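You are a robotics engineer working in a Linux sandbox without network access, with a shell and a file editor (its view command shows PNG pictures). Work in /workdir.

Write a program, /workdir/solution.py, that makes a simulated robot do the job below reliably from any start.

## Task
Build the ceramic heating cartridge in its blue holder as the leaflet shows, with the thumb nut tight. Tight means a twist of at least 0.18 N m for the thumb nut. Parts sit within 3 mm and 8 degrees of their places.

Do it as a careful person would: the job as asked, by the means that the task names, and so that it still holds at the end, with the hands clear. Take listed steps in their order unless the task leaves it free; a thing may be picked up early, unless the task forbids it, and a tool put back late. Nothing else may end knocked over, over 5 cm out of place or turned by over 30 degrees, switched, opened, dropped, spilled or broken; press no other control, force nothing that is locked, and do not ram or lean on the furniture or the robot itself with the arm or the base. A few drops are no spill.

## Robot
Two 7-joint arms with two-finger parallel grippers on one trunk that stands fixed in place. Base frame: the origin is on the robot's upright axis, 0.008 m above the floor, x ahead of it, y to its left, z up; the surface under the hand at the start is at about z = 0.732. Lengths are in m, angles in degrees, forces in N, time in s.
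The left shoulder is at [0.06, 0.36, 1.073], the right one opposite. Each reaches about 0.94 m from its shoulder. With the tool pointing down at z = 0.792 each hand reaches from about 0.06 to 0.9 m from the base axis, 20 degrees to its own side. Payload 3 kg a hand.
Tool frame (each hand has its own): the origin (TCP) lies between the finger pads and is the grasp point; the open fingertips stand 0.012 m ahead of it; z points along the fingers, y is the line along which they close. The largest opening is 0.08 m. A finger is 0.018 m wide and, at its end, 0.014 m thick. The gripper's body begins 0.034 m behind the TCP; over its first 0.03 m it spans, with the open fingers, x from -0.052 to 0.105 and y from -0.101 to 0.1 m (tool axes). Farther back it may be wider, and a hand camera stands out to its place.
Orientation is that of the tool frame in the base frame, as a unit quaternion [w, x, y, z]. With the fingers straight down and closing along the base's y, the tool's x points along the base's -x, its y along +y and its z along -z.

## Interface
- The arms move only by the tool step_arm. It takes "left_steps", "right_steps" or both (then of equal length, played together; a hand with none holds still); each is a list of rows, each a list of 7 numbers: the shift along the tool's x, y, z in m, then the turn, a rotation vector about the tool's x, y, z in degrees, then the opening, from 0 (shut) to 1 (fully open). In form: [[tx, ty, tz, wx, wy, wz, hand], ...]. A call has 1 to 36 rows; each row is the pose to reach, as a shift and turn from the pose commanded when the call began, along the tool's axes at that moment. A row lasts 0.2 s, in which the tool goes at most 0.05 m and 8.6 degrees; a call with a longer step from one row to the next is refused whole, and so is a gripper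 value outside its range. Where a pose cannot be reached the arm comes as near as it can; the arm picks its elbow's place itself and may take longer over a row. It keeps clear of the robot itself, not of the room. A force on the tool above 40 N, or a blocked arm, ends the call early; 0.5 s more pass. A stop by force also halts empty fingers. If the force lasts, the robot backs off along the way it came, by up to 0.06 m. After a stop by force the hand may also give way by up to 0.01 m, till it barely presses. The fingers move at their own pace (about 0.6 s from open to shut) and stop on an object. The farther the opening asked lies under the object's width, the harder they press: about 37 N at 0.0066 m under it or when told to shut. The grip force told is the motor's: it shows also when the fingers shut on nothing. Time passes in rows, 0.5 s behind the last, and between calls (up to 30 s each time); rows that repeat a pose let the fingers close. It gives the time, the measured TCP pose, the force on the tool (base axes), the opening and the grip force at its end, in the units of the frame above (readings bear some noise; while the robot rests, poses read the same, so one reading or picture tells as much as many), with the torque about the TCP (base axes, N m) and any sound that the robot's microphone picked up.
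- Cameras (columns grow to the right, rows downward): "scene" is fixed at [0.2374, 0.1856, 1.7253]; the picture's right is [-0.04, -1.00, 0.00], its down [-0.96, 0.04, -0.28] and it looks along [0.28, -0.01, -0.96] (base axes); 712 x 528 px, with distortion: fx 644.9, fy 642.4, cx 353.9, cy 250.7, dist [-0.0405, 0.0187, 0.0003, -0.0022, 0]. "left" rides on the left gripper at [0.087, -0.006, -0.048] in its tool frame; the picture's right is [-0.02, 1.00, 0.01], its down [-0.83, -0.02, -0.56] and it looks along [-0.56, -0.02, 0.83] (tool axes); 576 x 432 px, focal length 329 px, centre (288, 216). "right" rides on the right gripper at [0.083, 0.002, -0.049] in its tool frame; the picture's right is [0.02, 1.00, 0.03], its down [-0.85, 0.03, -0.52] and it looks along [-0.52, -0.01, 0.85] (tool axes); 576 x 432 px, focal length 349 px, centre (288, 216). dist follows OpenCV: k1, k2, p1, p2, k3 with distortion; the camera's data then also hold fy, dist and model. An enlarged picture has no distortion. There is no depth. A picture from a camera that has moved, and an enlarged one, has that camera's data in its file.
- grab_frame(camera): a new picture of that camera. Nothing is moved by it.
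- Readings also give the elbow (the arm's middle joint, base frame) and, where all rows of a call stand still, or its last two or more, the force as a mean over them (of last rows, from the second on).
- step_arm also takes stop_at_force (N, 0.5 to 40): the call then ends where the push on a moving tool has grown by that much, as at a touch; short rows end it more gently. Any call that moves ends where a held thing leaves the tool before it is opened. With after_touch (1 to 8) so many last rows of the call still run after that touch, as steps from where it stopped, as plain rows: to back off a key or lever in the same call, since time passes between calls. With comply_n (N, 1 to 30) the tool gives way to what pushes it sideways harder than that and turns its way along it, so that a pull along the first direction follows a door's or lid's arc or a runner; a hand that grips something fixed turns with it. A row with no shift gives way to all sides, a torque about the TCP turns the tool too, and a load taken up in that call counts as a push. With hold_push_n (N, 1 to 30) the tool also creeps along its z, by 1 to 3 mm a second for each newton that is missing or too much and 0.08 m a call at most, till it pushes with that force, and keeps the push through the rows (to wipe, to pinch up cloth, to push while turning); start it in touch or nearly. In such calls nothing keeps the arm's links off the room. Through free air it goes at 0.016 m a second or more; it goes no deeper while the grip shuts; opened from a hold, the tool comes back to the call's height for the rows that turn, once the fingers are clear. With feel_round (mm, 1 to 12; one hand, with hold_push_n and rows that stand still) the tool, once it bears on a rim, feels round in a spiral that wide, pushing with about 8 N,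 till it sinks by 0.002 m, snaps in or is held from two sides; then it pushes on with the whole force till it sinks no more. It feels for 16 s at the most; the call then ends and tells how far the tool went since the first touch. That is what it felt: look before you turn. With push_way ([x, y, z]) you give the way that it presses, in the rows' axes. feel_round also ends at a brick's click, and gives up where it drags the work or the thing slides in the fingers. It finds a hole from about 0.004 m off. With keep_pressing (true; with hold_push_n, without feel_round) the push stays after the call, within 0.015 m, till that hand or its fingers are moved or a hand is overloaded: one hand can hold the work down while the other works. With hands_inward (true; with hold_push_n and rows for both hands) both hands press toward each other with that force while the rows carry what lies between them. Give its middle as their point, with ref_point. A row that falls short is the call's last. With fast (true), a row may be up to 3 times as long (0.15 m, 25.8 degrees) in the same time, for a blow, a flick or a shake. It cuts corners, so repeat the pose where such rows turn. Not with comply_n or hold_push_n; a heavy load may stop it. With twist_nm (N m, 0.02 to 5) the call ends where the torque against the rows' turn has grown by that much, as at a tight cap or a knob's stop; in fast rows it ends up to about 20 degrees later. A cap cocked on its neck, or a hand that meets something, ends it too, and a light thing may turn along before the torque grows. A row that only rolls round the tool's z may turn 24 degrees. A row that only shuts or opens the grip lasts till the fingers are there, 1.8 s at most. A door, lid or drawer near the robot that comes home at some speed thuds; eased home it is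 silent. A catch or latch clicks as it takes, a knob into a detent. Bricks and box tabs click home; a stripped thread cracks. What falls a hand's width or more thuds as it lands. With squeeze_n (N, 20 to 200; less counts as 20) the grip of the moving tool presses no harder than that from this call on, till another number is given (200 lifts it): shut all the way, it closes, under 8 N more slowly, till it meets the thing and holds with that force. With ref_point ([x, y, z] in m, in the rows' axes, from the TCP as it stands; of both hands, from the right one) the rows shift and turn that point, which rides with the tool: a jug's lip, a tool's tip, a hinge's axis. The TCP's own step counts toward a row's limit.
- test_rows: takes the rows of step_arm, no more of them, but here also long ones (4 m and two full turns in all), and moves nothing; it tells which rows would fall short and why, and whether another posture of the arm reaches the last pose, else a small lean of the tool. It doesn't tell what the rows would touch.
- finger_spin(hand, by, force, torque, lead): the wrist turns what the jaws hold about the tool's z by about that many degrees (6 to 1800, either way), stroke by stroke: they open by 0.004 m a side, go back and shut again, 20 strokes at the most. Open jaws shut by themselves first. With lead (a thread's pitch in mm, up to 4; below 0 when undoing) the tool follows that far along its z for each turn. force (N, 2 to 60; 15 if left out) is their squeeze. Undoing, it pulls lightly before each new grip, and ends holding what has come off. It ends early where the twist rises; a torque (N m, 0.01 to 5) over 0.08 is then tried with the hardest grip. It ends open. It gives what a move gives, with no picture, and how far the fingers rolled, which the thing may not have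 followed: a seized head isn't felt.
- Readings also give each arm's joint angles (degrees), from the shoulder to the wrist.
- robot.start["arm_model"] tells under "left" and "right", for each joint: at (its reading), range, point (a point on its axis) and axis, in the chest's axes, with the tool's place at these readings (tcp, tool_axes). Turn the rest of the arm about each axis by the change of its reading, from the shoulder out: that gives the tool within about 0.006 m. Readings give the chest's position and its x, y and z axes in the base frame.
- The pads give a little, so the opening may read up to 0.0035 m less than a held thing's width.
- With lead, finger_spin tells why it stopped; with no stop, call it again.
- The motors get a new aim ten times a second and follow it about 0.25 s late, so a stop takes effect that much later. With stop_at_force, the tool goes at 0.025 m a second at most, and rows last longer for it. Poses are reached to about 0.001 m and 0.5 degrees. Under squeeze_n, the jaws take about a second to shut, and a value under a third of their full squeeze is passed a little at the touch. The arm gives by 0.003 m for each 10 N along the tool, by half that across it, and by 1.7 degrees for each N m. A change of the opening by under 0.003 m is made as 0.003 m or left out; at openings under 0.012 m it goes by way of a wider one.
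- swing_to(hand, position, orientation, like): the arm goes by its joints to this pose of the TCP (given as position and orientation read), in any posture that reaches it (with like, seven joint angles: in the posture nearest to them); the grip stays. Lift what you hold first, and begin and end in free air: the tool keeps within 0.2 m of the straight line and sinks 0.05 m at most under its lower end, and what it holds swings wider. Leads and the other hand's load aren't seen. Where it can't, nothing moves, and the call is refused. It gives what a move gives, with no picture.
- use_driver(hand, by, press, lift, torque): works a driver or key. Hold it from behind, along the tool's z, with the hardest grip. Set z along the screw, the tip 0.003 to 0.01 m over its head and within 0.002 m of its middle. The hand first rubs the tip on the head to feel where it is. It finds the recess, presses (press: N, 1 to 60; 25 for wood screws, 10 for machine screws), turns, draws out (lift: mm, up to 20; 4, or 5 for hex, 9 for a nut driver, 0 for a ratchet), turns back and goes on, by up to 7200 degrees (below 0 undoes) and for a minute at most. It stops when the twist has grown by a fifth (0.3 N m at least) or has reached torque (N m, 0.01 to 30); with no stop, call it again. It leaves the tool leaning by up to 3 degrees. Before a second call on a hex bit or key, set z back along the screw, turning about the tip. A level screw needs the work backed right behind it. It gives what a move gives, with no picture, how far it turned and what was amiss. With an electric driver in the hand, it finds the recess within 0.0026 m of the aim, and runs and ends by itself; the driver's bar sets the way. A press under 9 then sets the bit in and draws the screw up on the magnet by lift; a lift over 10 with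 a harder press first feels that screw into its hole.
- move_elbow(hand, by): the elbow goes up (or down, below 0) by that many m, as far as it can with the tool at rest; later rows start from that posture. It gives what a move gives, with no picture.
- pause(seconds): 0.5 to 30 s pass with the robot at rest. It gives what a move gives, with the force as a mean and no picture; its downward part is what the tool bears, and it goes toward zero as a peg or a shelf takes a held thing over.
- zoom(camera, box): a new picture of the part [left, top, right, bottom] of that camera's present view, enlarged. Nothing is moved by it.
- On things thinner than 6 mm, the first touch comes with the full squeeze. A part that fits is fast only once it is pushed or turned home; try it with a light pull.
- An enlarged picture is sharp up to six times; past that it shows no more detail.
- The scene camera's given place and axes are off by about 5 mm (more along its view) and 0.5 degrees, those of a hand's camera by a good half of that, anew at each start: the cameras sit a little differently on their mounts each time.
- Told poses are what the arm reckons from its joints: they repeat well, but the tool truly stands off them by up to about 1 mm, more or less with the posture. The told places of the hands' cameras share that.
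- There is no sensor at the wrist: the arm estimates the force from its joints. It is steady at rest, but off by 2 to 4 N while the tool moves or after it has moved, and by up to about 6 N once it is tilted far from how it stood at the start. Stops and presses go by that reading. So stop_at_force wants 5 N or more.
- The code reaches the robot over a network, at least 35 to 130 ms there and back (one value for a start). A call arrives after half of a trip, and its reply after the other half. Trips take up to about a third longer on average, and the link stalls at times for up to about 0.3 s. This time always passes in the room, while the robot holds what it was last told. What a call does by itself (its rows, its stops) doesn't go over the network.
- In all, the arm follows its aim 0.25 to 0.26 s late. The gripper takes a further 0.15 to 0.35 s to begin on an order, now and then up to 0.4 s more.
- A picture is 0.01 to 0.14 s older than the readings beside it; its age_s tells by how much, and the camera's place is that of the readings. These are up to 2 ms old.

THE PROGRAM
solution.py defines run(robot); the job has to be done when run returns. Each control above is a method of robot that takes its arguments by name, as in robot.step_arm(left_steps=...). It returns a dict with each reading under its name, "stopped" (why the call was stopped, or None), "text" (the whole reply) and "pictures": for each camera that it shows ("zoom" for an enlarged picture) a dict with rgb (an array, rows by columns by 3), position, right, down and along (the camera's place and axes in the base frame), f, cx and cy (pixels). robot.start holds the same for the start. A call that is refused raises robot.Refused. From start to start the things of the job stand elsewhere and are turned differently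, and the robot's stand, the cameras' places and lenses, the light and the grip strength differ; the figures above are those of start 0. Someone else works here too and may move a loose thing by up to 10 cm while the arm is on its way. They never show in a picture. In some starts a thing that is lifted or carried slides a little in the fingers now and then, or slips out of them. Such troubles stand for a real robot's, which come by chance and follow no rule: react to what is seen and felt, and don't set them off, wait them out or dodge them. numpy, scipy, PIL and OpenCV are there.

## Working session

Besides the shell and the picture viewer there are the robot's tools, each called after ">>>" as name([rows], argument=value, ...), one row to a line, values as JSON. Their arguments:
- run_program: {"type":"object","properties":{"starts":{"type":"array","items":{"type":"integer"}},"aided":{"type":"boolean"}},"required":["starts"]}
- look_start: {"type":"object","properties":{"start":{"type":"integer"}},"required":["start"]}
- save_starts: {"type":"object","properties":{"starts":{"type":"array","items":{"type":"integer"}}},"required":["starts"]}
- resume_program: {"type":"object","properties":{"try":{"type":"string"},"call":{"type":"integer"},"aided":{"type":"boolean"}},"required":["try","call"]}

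Start 0 reads:
time_s: 0.0
left_position: [0.4893, 0.4185, 1.0709]
left_orientation: [0.0, 0.0, 1.0, 0.0]
left_force: [0.0, 0.0, 0.0]
left_moment: [0.0, 0.0, 0.0]
left_width: 0.0801
left_finger_force: 0.1
left_joint angles: [-5.7, -19.6, -2.0, 139.6, -0.8, 60.0, -7.2]
left_elbow: [0.0309, 0.36, 1.398]
right_position: [0.4071, -0.0508, 1.0746]
right_orientation: [0.0, 0.0, 1.0, 0.0]
right_force: [0.0, 0.0, 0.0]
right_moment: [0.0, 0.0, 0.0]
right_width: 0.0801
right_finger_force: 0.1
right_joint angles: [31.8, -14.4, 9.4, 133.8, 2.7, 60.5, 39.6]
right_elbow: [0.053, -0.3482, 1.399]
chest position: [-0.0001, 0.0002, 1.073]
chest axes: [[1.0, 0.0, 0.0], [0.0, 1.0, 0.0], [0.0, 0.0, 1.0]]
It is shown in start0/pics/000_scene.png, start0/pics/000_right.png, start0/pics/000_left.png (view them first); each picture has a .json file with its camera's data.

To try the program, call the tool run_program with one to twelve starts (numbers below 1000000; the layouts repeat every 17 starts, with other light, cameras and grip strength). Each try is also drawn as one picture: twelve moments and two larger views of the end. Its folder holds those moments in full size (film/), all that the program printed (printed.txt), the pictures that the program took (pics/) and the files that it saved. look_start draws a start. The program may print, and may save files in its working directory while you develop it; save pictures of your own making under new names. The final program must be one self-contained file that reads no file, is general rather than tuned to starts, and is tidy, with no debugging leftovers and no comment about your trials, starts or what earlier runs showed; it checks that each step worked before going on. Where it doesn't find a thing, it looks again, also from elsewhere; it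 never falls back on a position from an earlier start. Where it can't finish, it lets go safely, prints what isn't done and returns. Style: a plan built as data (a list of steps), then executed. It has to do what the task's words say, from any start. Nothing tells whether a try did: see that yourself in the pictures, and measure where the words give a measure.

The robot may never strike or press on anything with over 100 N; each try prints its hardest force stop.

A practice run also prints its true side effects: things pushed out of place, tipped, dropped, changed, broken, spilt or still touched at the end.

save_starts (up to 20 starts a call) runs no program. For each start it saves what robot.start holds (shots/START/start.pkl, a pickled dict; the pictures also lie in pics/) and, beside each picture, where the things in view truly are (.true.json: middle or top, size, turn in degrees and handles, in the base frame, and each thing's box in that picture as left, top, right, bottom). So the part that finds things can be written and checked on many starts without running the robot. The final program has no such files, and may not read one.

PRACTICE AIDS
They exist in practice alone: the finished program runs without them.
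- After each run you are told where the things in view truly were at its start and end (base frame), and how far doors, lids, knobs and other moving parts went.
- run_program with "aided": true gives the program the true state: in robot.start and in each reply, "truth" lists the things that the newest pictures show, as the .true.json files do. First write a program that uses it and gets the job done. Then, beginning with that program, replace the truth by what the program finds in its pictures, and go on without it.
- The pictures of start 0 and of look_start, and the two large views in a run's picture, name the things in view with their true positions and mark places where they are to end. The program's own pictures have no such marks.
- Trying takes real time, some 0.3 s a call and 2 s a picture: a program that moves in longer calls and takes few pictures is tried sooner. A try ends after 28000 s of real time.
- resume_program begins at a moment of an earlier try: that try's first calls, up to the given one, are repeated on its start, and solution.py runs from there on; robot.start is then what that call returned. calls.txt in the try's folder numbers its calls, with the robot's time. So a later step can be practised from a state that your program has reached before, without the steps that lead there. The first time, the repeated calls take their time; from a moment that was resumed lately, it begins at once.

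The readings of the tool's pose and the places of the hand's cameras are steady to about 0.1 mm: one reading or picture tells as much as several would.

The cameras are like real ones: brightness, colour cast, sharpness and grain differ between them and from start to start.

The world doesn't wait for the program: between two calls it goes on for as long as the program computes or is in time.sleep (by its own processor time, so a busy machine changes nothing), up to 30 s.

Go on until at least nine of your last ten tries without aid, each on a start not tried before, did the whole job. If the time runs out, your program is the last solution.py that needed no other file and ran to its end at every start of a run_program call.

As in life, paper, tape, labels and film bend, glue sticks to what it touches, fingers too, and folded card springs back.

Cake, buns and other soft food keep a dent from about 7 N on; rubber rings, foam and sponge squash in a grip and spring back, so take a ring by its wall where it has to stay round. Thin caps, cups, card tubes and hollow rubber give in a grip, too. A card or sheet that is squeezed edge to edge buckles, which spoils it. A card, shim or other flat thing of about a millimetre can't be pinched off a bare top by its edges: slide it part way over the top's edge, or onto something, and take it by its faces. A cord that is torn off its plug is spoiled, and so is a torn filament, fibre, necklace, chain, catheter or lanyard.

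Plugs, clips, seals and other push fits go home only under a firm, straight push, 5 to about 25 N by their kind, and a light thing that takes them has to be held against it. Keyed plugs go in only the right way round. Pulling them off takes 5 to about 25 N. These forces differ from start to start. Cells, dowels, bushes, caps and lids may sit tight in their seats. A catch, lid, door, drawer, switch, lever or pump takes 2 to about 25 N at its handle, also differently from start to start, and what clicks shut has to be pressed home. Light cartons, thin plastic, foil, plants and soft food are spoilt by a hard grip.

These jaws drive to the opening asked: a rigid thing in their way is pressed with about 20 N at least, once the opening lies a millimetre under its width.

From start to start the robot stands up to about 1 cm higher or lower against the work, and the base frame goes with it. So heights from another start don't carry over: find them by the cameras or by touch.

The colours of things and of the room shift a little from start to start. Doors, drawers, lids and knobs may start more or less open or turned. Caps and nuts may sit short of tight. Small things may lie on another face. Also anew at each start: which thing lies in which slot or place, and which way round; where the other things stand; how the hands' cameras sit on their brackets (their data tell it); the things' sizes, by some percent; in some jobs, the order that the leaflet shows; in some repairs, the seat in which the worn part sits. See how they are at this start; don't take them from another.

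```bash
cd /workdir && ls -laR . | head -50 && cat start0/pics/*.json; nproc; free -g; python3 --version; python3 -c "import cv2, scipy, numpy; print(cv2.__version__, scipy.__version__, numpy.__version__)"
```

```text
.:
total 16
drwxr-xr-x  4 agent agent 4096 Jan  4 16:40 .
drwxr-xr-x 22 root  root  4096 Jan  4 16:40 ..
drwxr-xr-x  2 agent agent 4096 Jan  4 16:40 pics
drwxr-xr-x  3 agent agent 4096 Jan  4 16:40 start0

./pics:
total 8
drwxr-xr-x 2 agent agent 4096 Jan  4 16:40 .
drwxr-xr-x 4 agent agent 4096 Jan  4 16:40 ..

./start0:
total 12
drwxr-xr-x 3 agent agent 4096 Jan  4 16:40 .
drwxr-xr-x 4 agent agent 4096 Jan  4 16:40 ..
drwxr-xr-x 2 agent agent 4096 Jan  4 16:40 pics

./start0/pics:
total 1212
drwxr-xr-x 2 agent agent   4096 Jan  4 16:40 .
drwxr-xr-x 3 agent agent   4096 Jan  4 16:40 ..
-rw-r--r-- 1 agent agent    200 Jan  1  1970 000_left.json
-rw-r--r-- 1 agent agent 324951 Jan  1  1970 000_left.png
-rw-r--r-- 1 agent agent    200 Jan  1  1970 000_right.json
-rw-r--r-- 1 agent agent 297606 Jan  1  1970 000_right.png
-rw-r--r-- 1 agent agent    275 Jan  1  1970 000_scene.json
-rw-r--r-- 1 agent agent 591231 Jan  1  1970 000_scene.png
{"position": [0.4018, 0.4133, 1.1203], "right": [0.0256, 0.9997, -0.0063], "down": [0.8262, -0.0176, 0.5631], "along": [0.5628, -0.0197, -0.8264], "f": 329.4, "cx": 288.0, "cy": 216.0, "age_s": 0.014}{"position": [0.3232, -0.0471, 1.1247], "right": [-0.0202, 0.9994, -0.0261], "down": [0.8549, 0.0308, 0.5179], "along": [0.5184, -0.0119, -0.855], "f": 348.8, "cx": 288.0, "cy": 216.0, "age_s": 0.035}{"position": [0.2374, 0.1856, 1.7253], "right": [-0.0419, -0.9991, 0.0], "down": [-0.96, 0.0403, -0.2772], "along": [0.2769, -0.0116, -0.9608], "f": 644.9, "cx": 353.9, "cy": 250.7, "fy": 642.4, "dist": [-0.0405, 0.0187, 0.0003, -0.0022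, 0], "model": "radial", "age_s": 0.02}2
               total        used        free      shared  buff/cache   available
Mem:               3           0           3           0           0           3
Swap:              0           0           0
Python 3.13.15
4.12.0 1.16.1 2.3.5
```

View /workdir/start0/pics/000_scene.png

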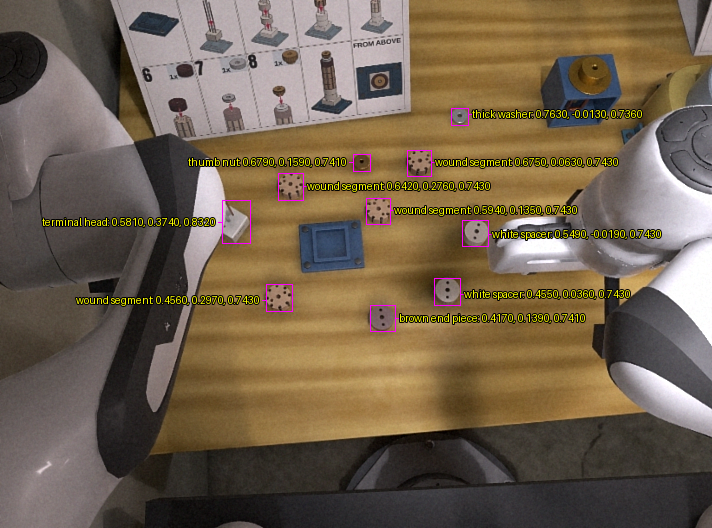

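View /workdir/start0/pics/000_right.png

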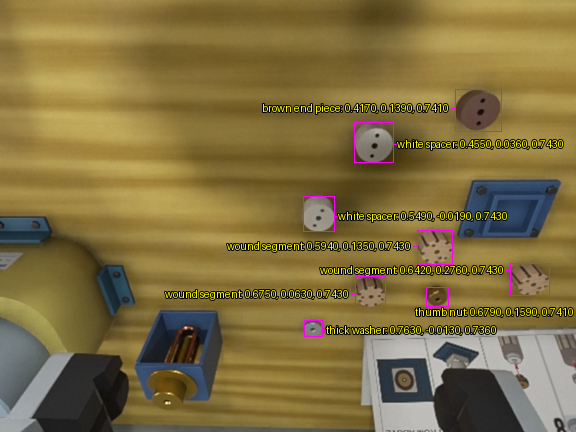

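View /workdir/start0/pics/000_left.png

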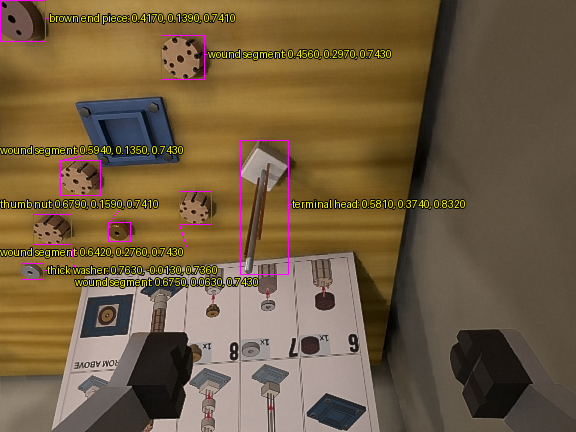

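>>> save_starts(starts=[0,1,2,3,4,5,6,7,8,9,10,11,12,13,14,15,16])

```text
shots/0: start.pkl, pics/000_scene.true.json, pics/000_right.true.json, pics/000_left.true.json
shots/1: start.pkl, pics/000_scene.true.json, pics/000_right.true.json, pics/000_left.true.json
shots/2: start.pkl, pics/000_scene.true.json, pics/000_right.true.json, pics/000_left.true.json
shots/3: start.pkl, pics/000_scene.true.json, pics/000_right.true.json, pics/000_left.true.json
shots/4: start.pkl, pics/000_scene.true.json, pics/000_right.true.json, pics/000_left.true.json
shots/5: start.pkl, pics/000_scene.true.json, pics/000_right.true.json, pics/000_left.true.json
shots/6: start.pkl, pics/000_scene.true.json, pics/000_right.true.json, pics/000_left.true.json
shots/7: start.pkl, pics/000_scene.true.json, pics/000_right.true.json, pics/000_left.true.json
shots/8: start.pkl, pics/000_scene.true.json, pics/000_right.true.json, pics/000_left.true.json
shots/9: start.pkl, pics/000_scene.true.json, pics/000_right.true.json, pics/000_left.true.json
shots/10: start.pkl, pics/000_scene.true.json, pics/000_right.true.json, pics/000_left.true.json
shots/11: start.pkl, pics/000_scene.true.json, pics/000_right.true.json, pics/000_left.true.json
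shots/12: start.pkl, pics/000_scene.true.json, pics/000_right.true.json, pics/000_left.true.json
shots/13: start.pkl, pics/000_scene.true.json, pics/000_right.true.json, pics/000_left.true.json
shots/14: start.pkl, pics/000_scene.true.json, pics/000_right.true.json, pics/000_left.true.json
shots/15: start.pkl, pics/000_scene.true.json, pics/000_right.true.json, pics/000_left.true.json
shots/16: start.pkl, pics/000_scene.true.json, pics/000_right.true.json, pics/000_left.true.json
```

```bash
cd /workdir && ls -R . | head -60
```

```text
.:
pics
shots
start0

./pics:

./shots:
0
1
10
11
12
13
14
15
16
2
3
4
5
6
7
8
9

./shots/0:
pics
start.pkl

./shots/0/pics:
000_left.json
000_left.png
000_left.true.json
000_right.json
000_right.png
000_right.true.json
000_scene.json
000_scene.png
000_scene.true.json

./shots/1:
pics
start.pkl

./shots/1/pics:
000_left.json
000_left.png
000_left.true.json
000_right.json
000_right.png
000_right.true.json
000_scene.json
000_scene.png
000_scene.true.json

./shots/10:
pics
start.pkl
```

```bash
cd /workdir && cat shots/0/pics/000_scene.true.json; echo; cat shots/1/pics/000_scene.true.json; python3 -c "
import pickle
d=pickle.load(open('shots/0/start.pkl','rb'))
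for k,v in d.items():
    if k=='pictures':
        for c,p in v.items(): print(c,{a:(b if a!='rgb' else b.shape) for a,b in p.items()})
    else: print(k,':',v)
"
python3 -c "
from PIL import Image
W=Image.new('RGB',(712*3,528*3))
for i in range(9):
    W.paste(Image.open(f'shots/{i}/pics/000_scene.png'),(712*(i%3),528*(i//3)))
W.save('/tmp/a.png')
W=Image.new('RGB',(712*3,528*3))
for i in range(9,17):
    W.paste(Image.open(f'shots/{i}/pics/000_scene.png'),(712*(i%3),528*((i-9)//3)))
W.save('/tmp/b.png')
"
```

```text
{"time_s": 0.0, "things": [{"name": "terminal head", "centre": [0.581, 0.374, 0.832], "size": [0.044, 0.044, 0.201], "yaw": 145.0, "tilt": 0, "foot_top_z": [0.732, 0.933], "box": [222, 200, 250, 243]}, {"name": "white spacer", "centre": [0.455, 0.036, 0.743], "size": [0.038, 0.038, 0.022], "yaw": -6.0, "tilt": 0, "foot_top_z": [0.732, 0.754], "box": [434, 278, 460, 305]}, {"name": "white spacer", "centre": [0.549, -0.019, 0.743], "size": [0.038, 0.038, 0.022], "yaw": -20.0, "tilt": 0, "foot_top_z": [0.732, 0.754], "box": [462, 220, 488, 246]}, {"name": "wound segment", "centre": [0.642, 0.276, 0.743], "size": [0.038, 0.038, 0.022], "yaw": -119.0, "tilt": 0, "foot_top_z": [0.732, 0.754], "box": [278, 173, 303, 200]}, {"name": "wound segment", "centre": [0.456, 0.297, 0.743], "size": [0.038, 0.038, 0.022], "yaw": -61.0, "tilt": 0, "foot_top_z": [0.732, 0.754], "box": [266, 284, 292, 311]}, {"name": "wound segment", "centre": [0.594, 0.135, 0.743], "size": [0.038, 0.038, 0.022], "yaw": -146.0, "tilt": 0, "foot_top_z": [0.732, 0.754], "box": [366, 198, 390, 224]}, {"name": "wound segment", "centre": [0.675, 0.063, 0.743], "size": [0.038, 0.038, 0.022], "yaw": 99.0, "tilt": 0, "foot_top_z": [0.732, 0.754], "box": [407, 150, 431, 176]}, {"name": "brown end piece",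 "centre": [0.417, 0.139, 0.741], "size": [0.038, 0.038, 0.018], "yaw": 7.0, "tilt": 0, "foot_top_z": [0.732, 0.75], "box": [370, 305, 395, 331]}, {"name": "thick washer", "centre": [0.763, -0.013, 0.736], "size": [0.028, 0.027, 0.008], "yaw": 139.0, "tilt": 0, "foot_top_z": [0.732, 0.74], "box": [451, 108, 468, 125]}, {"name": "thumb nut", "centre": [0.679, 0.159, 0.741], "size": [0.026, 0.025, 0.018], "yaw": 83.0, "tilt": 0, "foot_top_z": [0.732, 0.75], "box": [353, 154, 370, 171]}]}
{"time_s": 0.0, "things": [{"name": "terminal head", "centre": [0.487, 0.299, 0.844], "size": [0.047, 0.047, 0.213], "yaw": 32.0, "tilt": 0, "foot_top_z": [0.738, 0.95], "box": [295, 257, 331, 325]}, {"name": "white spacer", "centre": [0.526, 0.437, 0.749], "size": [0.04, 0.04, 0.023], "yaw": 0.0, "tilt": 0, "foot_top_z": [0.738, 0.761], "box": [266, 224, 290, 251]}, {"name": "white spacer", "centre": [0.652, 0.352, 0.749], "size": [0.04, 0.04, 0.023], "yaw": -136.0, "tilt": 0, "foot_top_z": [0.738, 0.761], "box": [353, 213, 376, 239]}, {"name": "wound segment", "centre": [0.445, 0.01, 0.749], "size": [0.04, 0.04, 0.023], "yaw": -142.0, "tilt": 0, "foot_top_z": [0.738, 0.761], "box": [404, 445, 427, 462]}, {"name": "wound segment", "centre": [0.585, 0.115, 0.749], "size": [0.04, 0.04, 0.023], "yaw": 157.0, "tilt": 0, "foot_top_z": [0.738, 0.761], "box": [421, 335, 447, 363]}, {"name": "wound segment", "centre": [0.445, 0.42, 0.749], "size": [0.04, 0.04, 0.023], "yaw": -104.0, "tilt": 0, "foot_top_z": [0.738, 0.761], "box": [235, 260, 261, 287]}, {"name": "wound segment", "centre": [0.631, 0.146, 0.749], "size": [0.04, 0.04, 0.023], "yaw": -117.0, "tilt": 0, "foot_top_z": [0.738, 0.761], "box": [426, 303, 453, 330]}, {"name": "brown end piece", "centre": [0.588, 0.486, 0.747], "size": [0.04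, 0.04, 0.019], "yaw": -3.0, "tilt": 0, "foot_top_z": [0.738, 0.757], "box": [276, 186, 299, 211]}, {"name": "thick washer", "centre": [0.708, 0.016, 0.742], "size": [0.03, 0.028, 0.009], "yaw": 120.0, "tilt": 0, "foot_top_z": [0.738, 0.746], "box": [519, 334, 539, 353]}, {"name": "thumb nut", "centre": [0.356, 0.538, 0.747], "size": [0.028, 0.026, 0.019], "yaw": 14.0, "tilt": 0, "foot_top_z": [0.738, 0.757], "box": [158, 258, 172, 266]}, {"name": "round cover", "centre": [0.83, -0.276, 0.904], "size": [0.143, 0.143, 0.094], "yaw": -79.0, "tilt": 0, "foot_top_z": [0.857, 0.951]}, {"name": "copper short element", "centre": [0.879, -0.063, 0.804], "size": [0.069, 0.069, 0.119], "yaw": -79.0, "tilt": 0, "foot_top_z": [0.745, 0.863], "box": [624, 268, 684, 319]}]}stopped : None
text : time_s: 0.0
left_position: [0.4893, 0.4185, 1.0709]
left_orientation: [0.0, 0.0, 1.0, 0.0]
left_force: [0.0, 0.0, 0.0]
left_moment: [0.0, 0.0, 0.0]
left_width: 0.0801
left_finger_force: 0.1
left_joint angles: [-5.7, -19.6, -2.0, 139.6, -0.8, 60.0, -7.2]
left_elbow: [0.0309, 0.36, 1.398]
right_position: [0.4071, -0.0508, 1.0746]
right_orientation: [0.0, 0.0, 1.0, 0.0]
right_force: [0.0, 0.0, 0.0]
right_moment: [0.0, 0.0, 0.0]
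right_width: 0.0801
right_finger_force: 0.1
right_joint angles: [31.8, -14.4, 9.4, 133.8, 2.7, 60.5, 39.6]
right_elbow: [0.053, -0.3482, 1.399]
chest position: [-0.0001, 0.0002, 1.073]
chest axes: [[1.0, 0.0, 0.0], [0.0, 1.0, 0.0], [0.0, 0.0, 1.0]]
time_s : 0.0
left_position : [0.4893, 0.4185, 1.0709]
left_orientation : [0.0, 0.0, 1.0, 0.0]
left_force : [0.0, 0.0, 0.0]
left_moment : [0.0, 0.0, 0.0]
left_width : 0.0801
left_finger_force : 0.1
left_joint angles : [-5.7, -19.6, -2.0, 139.6, -0.8, 60.0, -7.2]
left_elbow : [0.0309, 0.36, 1.398]
right_position : [0.4071, -0.0508, 1.0746]
right_orientation : [0.0, 0.0, 1.0, 0.0]
right_force : [0.0, 0.0, 0.0]
right_moment : [0.0, 0.0, 0.0]
right_width : 0.0801
right_finger_force : 0.1
right_joint angles : [31.8, -14.4, 9.4, 133.8, 2.7, 60.5, 39.6]
right_elbow : [0.053, -0.3482, 1.399]
chest position : [-0.0001, 0.0002, 1.073]
chest axes : [[1.0, 0.0, 0.0], [0.0, 1.0, 0.0], [0.0, 0.0, 1.0]]
scene {'position': array([0.2374, 0.1856, 1.7253]), 'right': array([-0.0419, -0.9991,  0.    ]), 'down': array([-0.96  ,  0.0403, -0.2772]), 'along': array([ 0.2769, -0.0116, -0.9608]), 'f': 644.9, 'cx': 353.9, 'cy': 250.7, 'fy': 642.4, 'dist': array([-0.0405,  0.0187,  0.0003, -0.0022,  0.    ]), 'model': 'radial', 'age_s': 0.02, 'rgb': (528, 712, 3)}
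right {'position': array([ 0.3232, -0.0471,  1.1247]), 'right': array([-0.0202,  0.9994, -0.0261]), 'down': array([0.8549, 0.0308, 0.5179]), 'along': array([ 0.5184, -0.0119, -0.855 ]), 'f': 348.8, 'cx': 288.0, 'cy': 216.0, 'age_s': 0.035, 'rgb': (432, 576, 3)}
left {'position': array([0.4018, 0.4133, 1.1203]), 'right': array([ 0.0256,  0.9997, -0.0063]), 'down': array([ 0.8262, -0.0176,  0.5631]), 'along': array([ 0.5628, -0.0197, -0.8264]), 'f': 329.4, 'cx': 288.0, 'cy': 216.0, 'age_s': 0.014, 'rgb': (432, 576, 3)}
arm_model : {'left': {'at': [-5.67, -19.61, -1.96, 139.61, -0.79, 60.01, -7.16], 'range': [[-164.0, 164.0], [-99.0, 99.0], [-164.0, 164.0], [6.0, 174.0], [-164.0, 164.0], [-33.0, 179.0], [-209.0, 119.0]], 'point': [[0.06, 0.36, 0.0], [0.06, 0.36, 0.0], [-0.0455, 0.3495, 0.2977], [0.0315, 0.36, 0.3253], [0.4022, 0.4075, 0.2047], [0.4022, 0.4075, 0.2047], [0.4895, 0.4185, 0.0977]], 'axis': [[0.0, 0.0, -1.0], [-0.0987, 0.9951, 0.0], [0.3339, 0.0331, -0.942], [-0.1308, 0.9913, -0.0115], [-0.8592, -0.1075, 0.5002], [-0.124, 0.9923, 0.0004], [0.0005, -0.0004, 1.0]], 'slides': [False, False, False, False, False, False, False], 'tcp': [0.4895, 0.4185, -0.0023], 'tool_axes': [[-1.0, 0.0007, 0.0005], [0.0007, 1.0, 0.0004], [-0.0005, 0.0004, -1.0]]}, 'right': {'at': [31.77, -14.41, 9.41, 133.79, 2.68, 60.48, 39.56], 'range': [[-164.0, 164.0], [-99.0, 99.0], [-164.0, 164.0], [6.0, 174.0], [-164.0, 164.0], [-33.0, 179.0], [-209.0, 119.0]], 'point': [[0.06, -0.36, 0.0], [0.06, -0.36, 0.0], [-0.0069, -0.4014, 0.3061], [0.0531, -0.3484, 0.3263], [0.3395, -0.1068, 0.2087], [0.3395, -0.1068, 0.2087], [0.4073, -0.0507, 0.1017]], 'axis': [[0.0, 0.0, 1.0], [-0.5265, 0.8502, 0.0], [-0.2116, -0.131, 0.9685], [-0.654, 0.7554, -0.0407], [0.6707, 0.5542, -0.493], [-0.637, 0.7709, 0.0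], [-0.0002, -0.0001, -1.0]], 'slides': [False, False, False, False, False, False, False], 'tcp': [0.4073, -0.0507, 0.0017], 'tool_axes': [[-1.0, -0.0002, 0.0002], [-0.0002, 1.0, -0.0001], [-0.0002, -0.0001, -1.0]]}}
```

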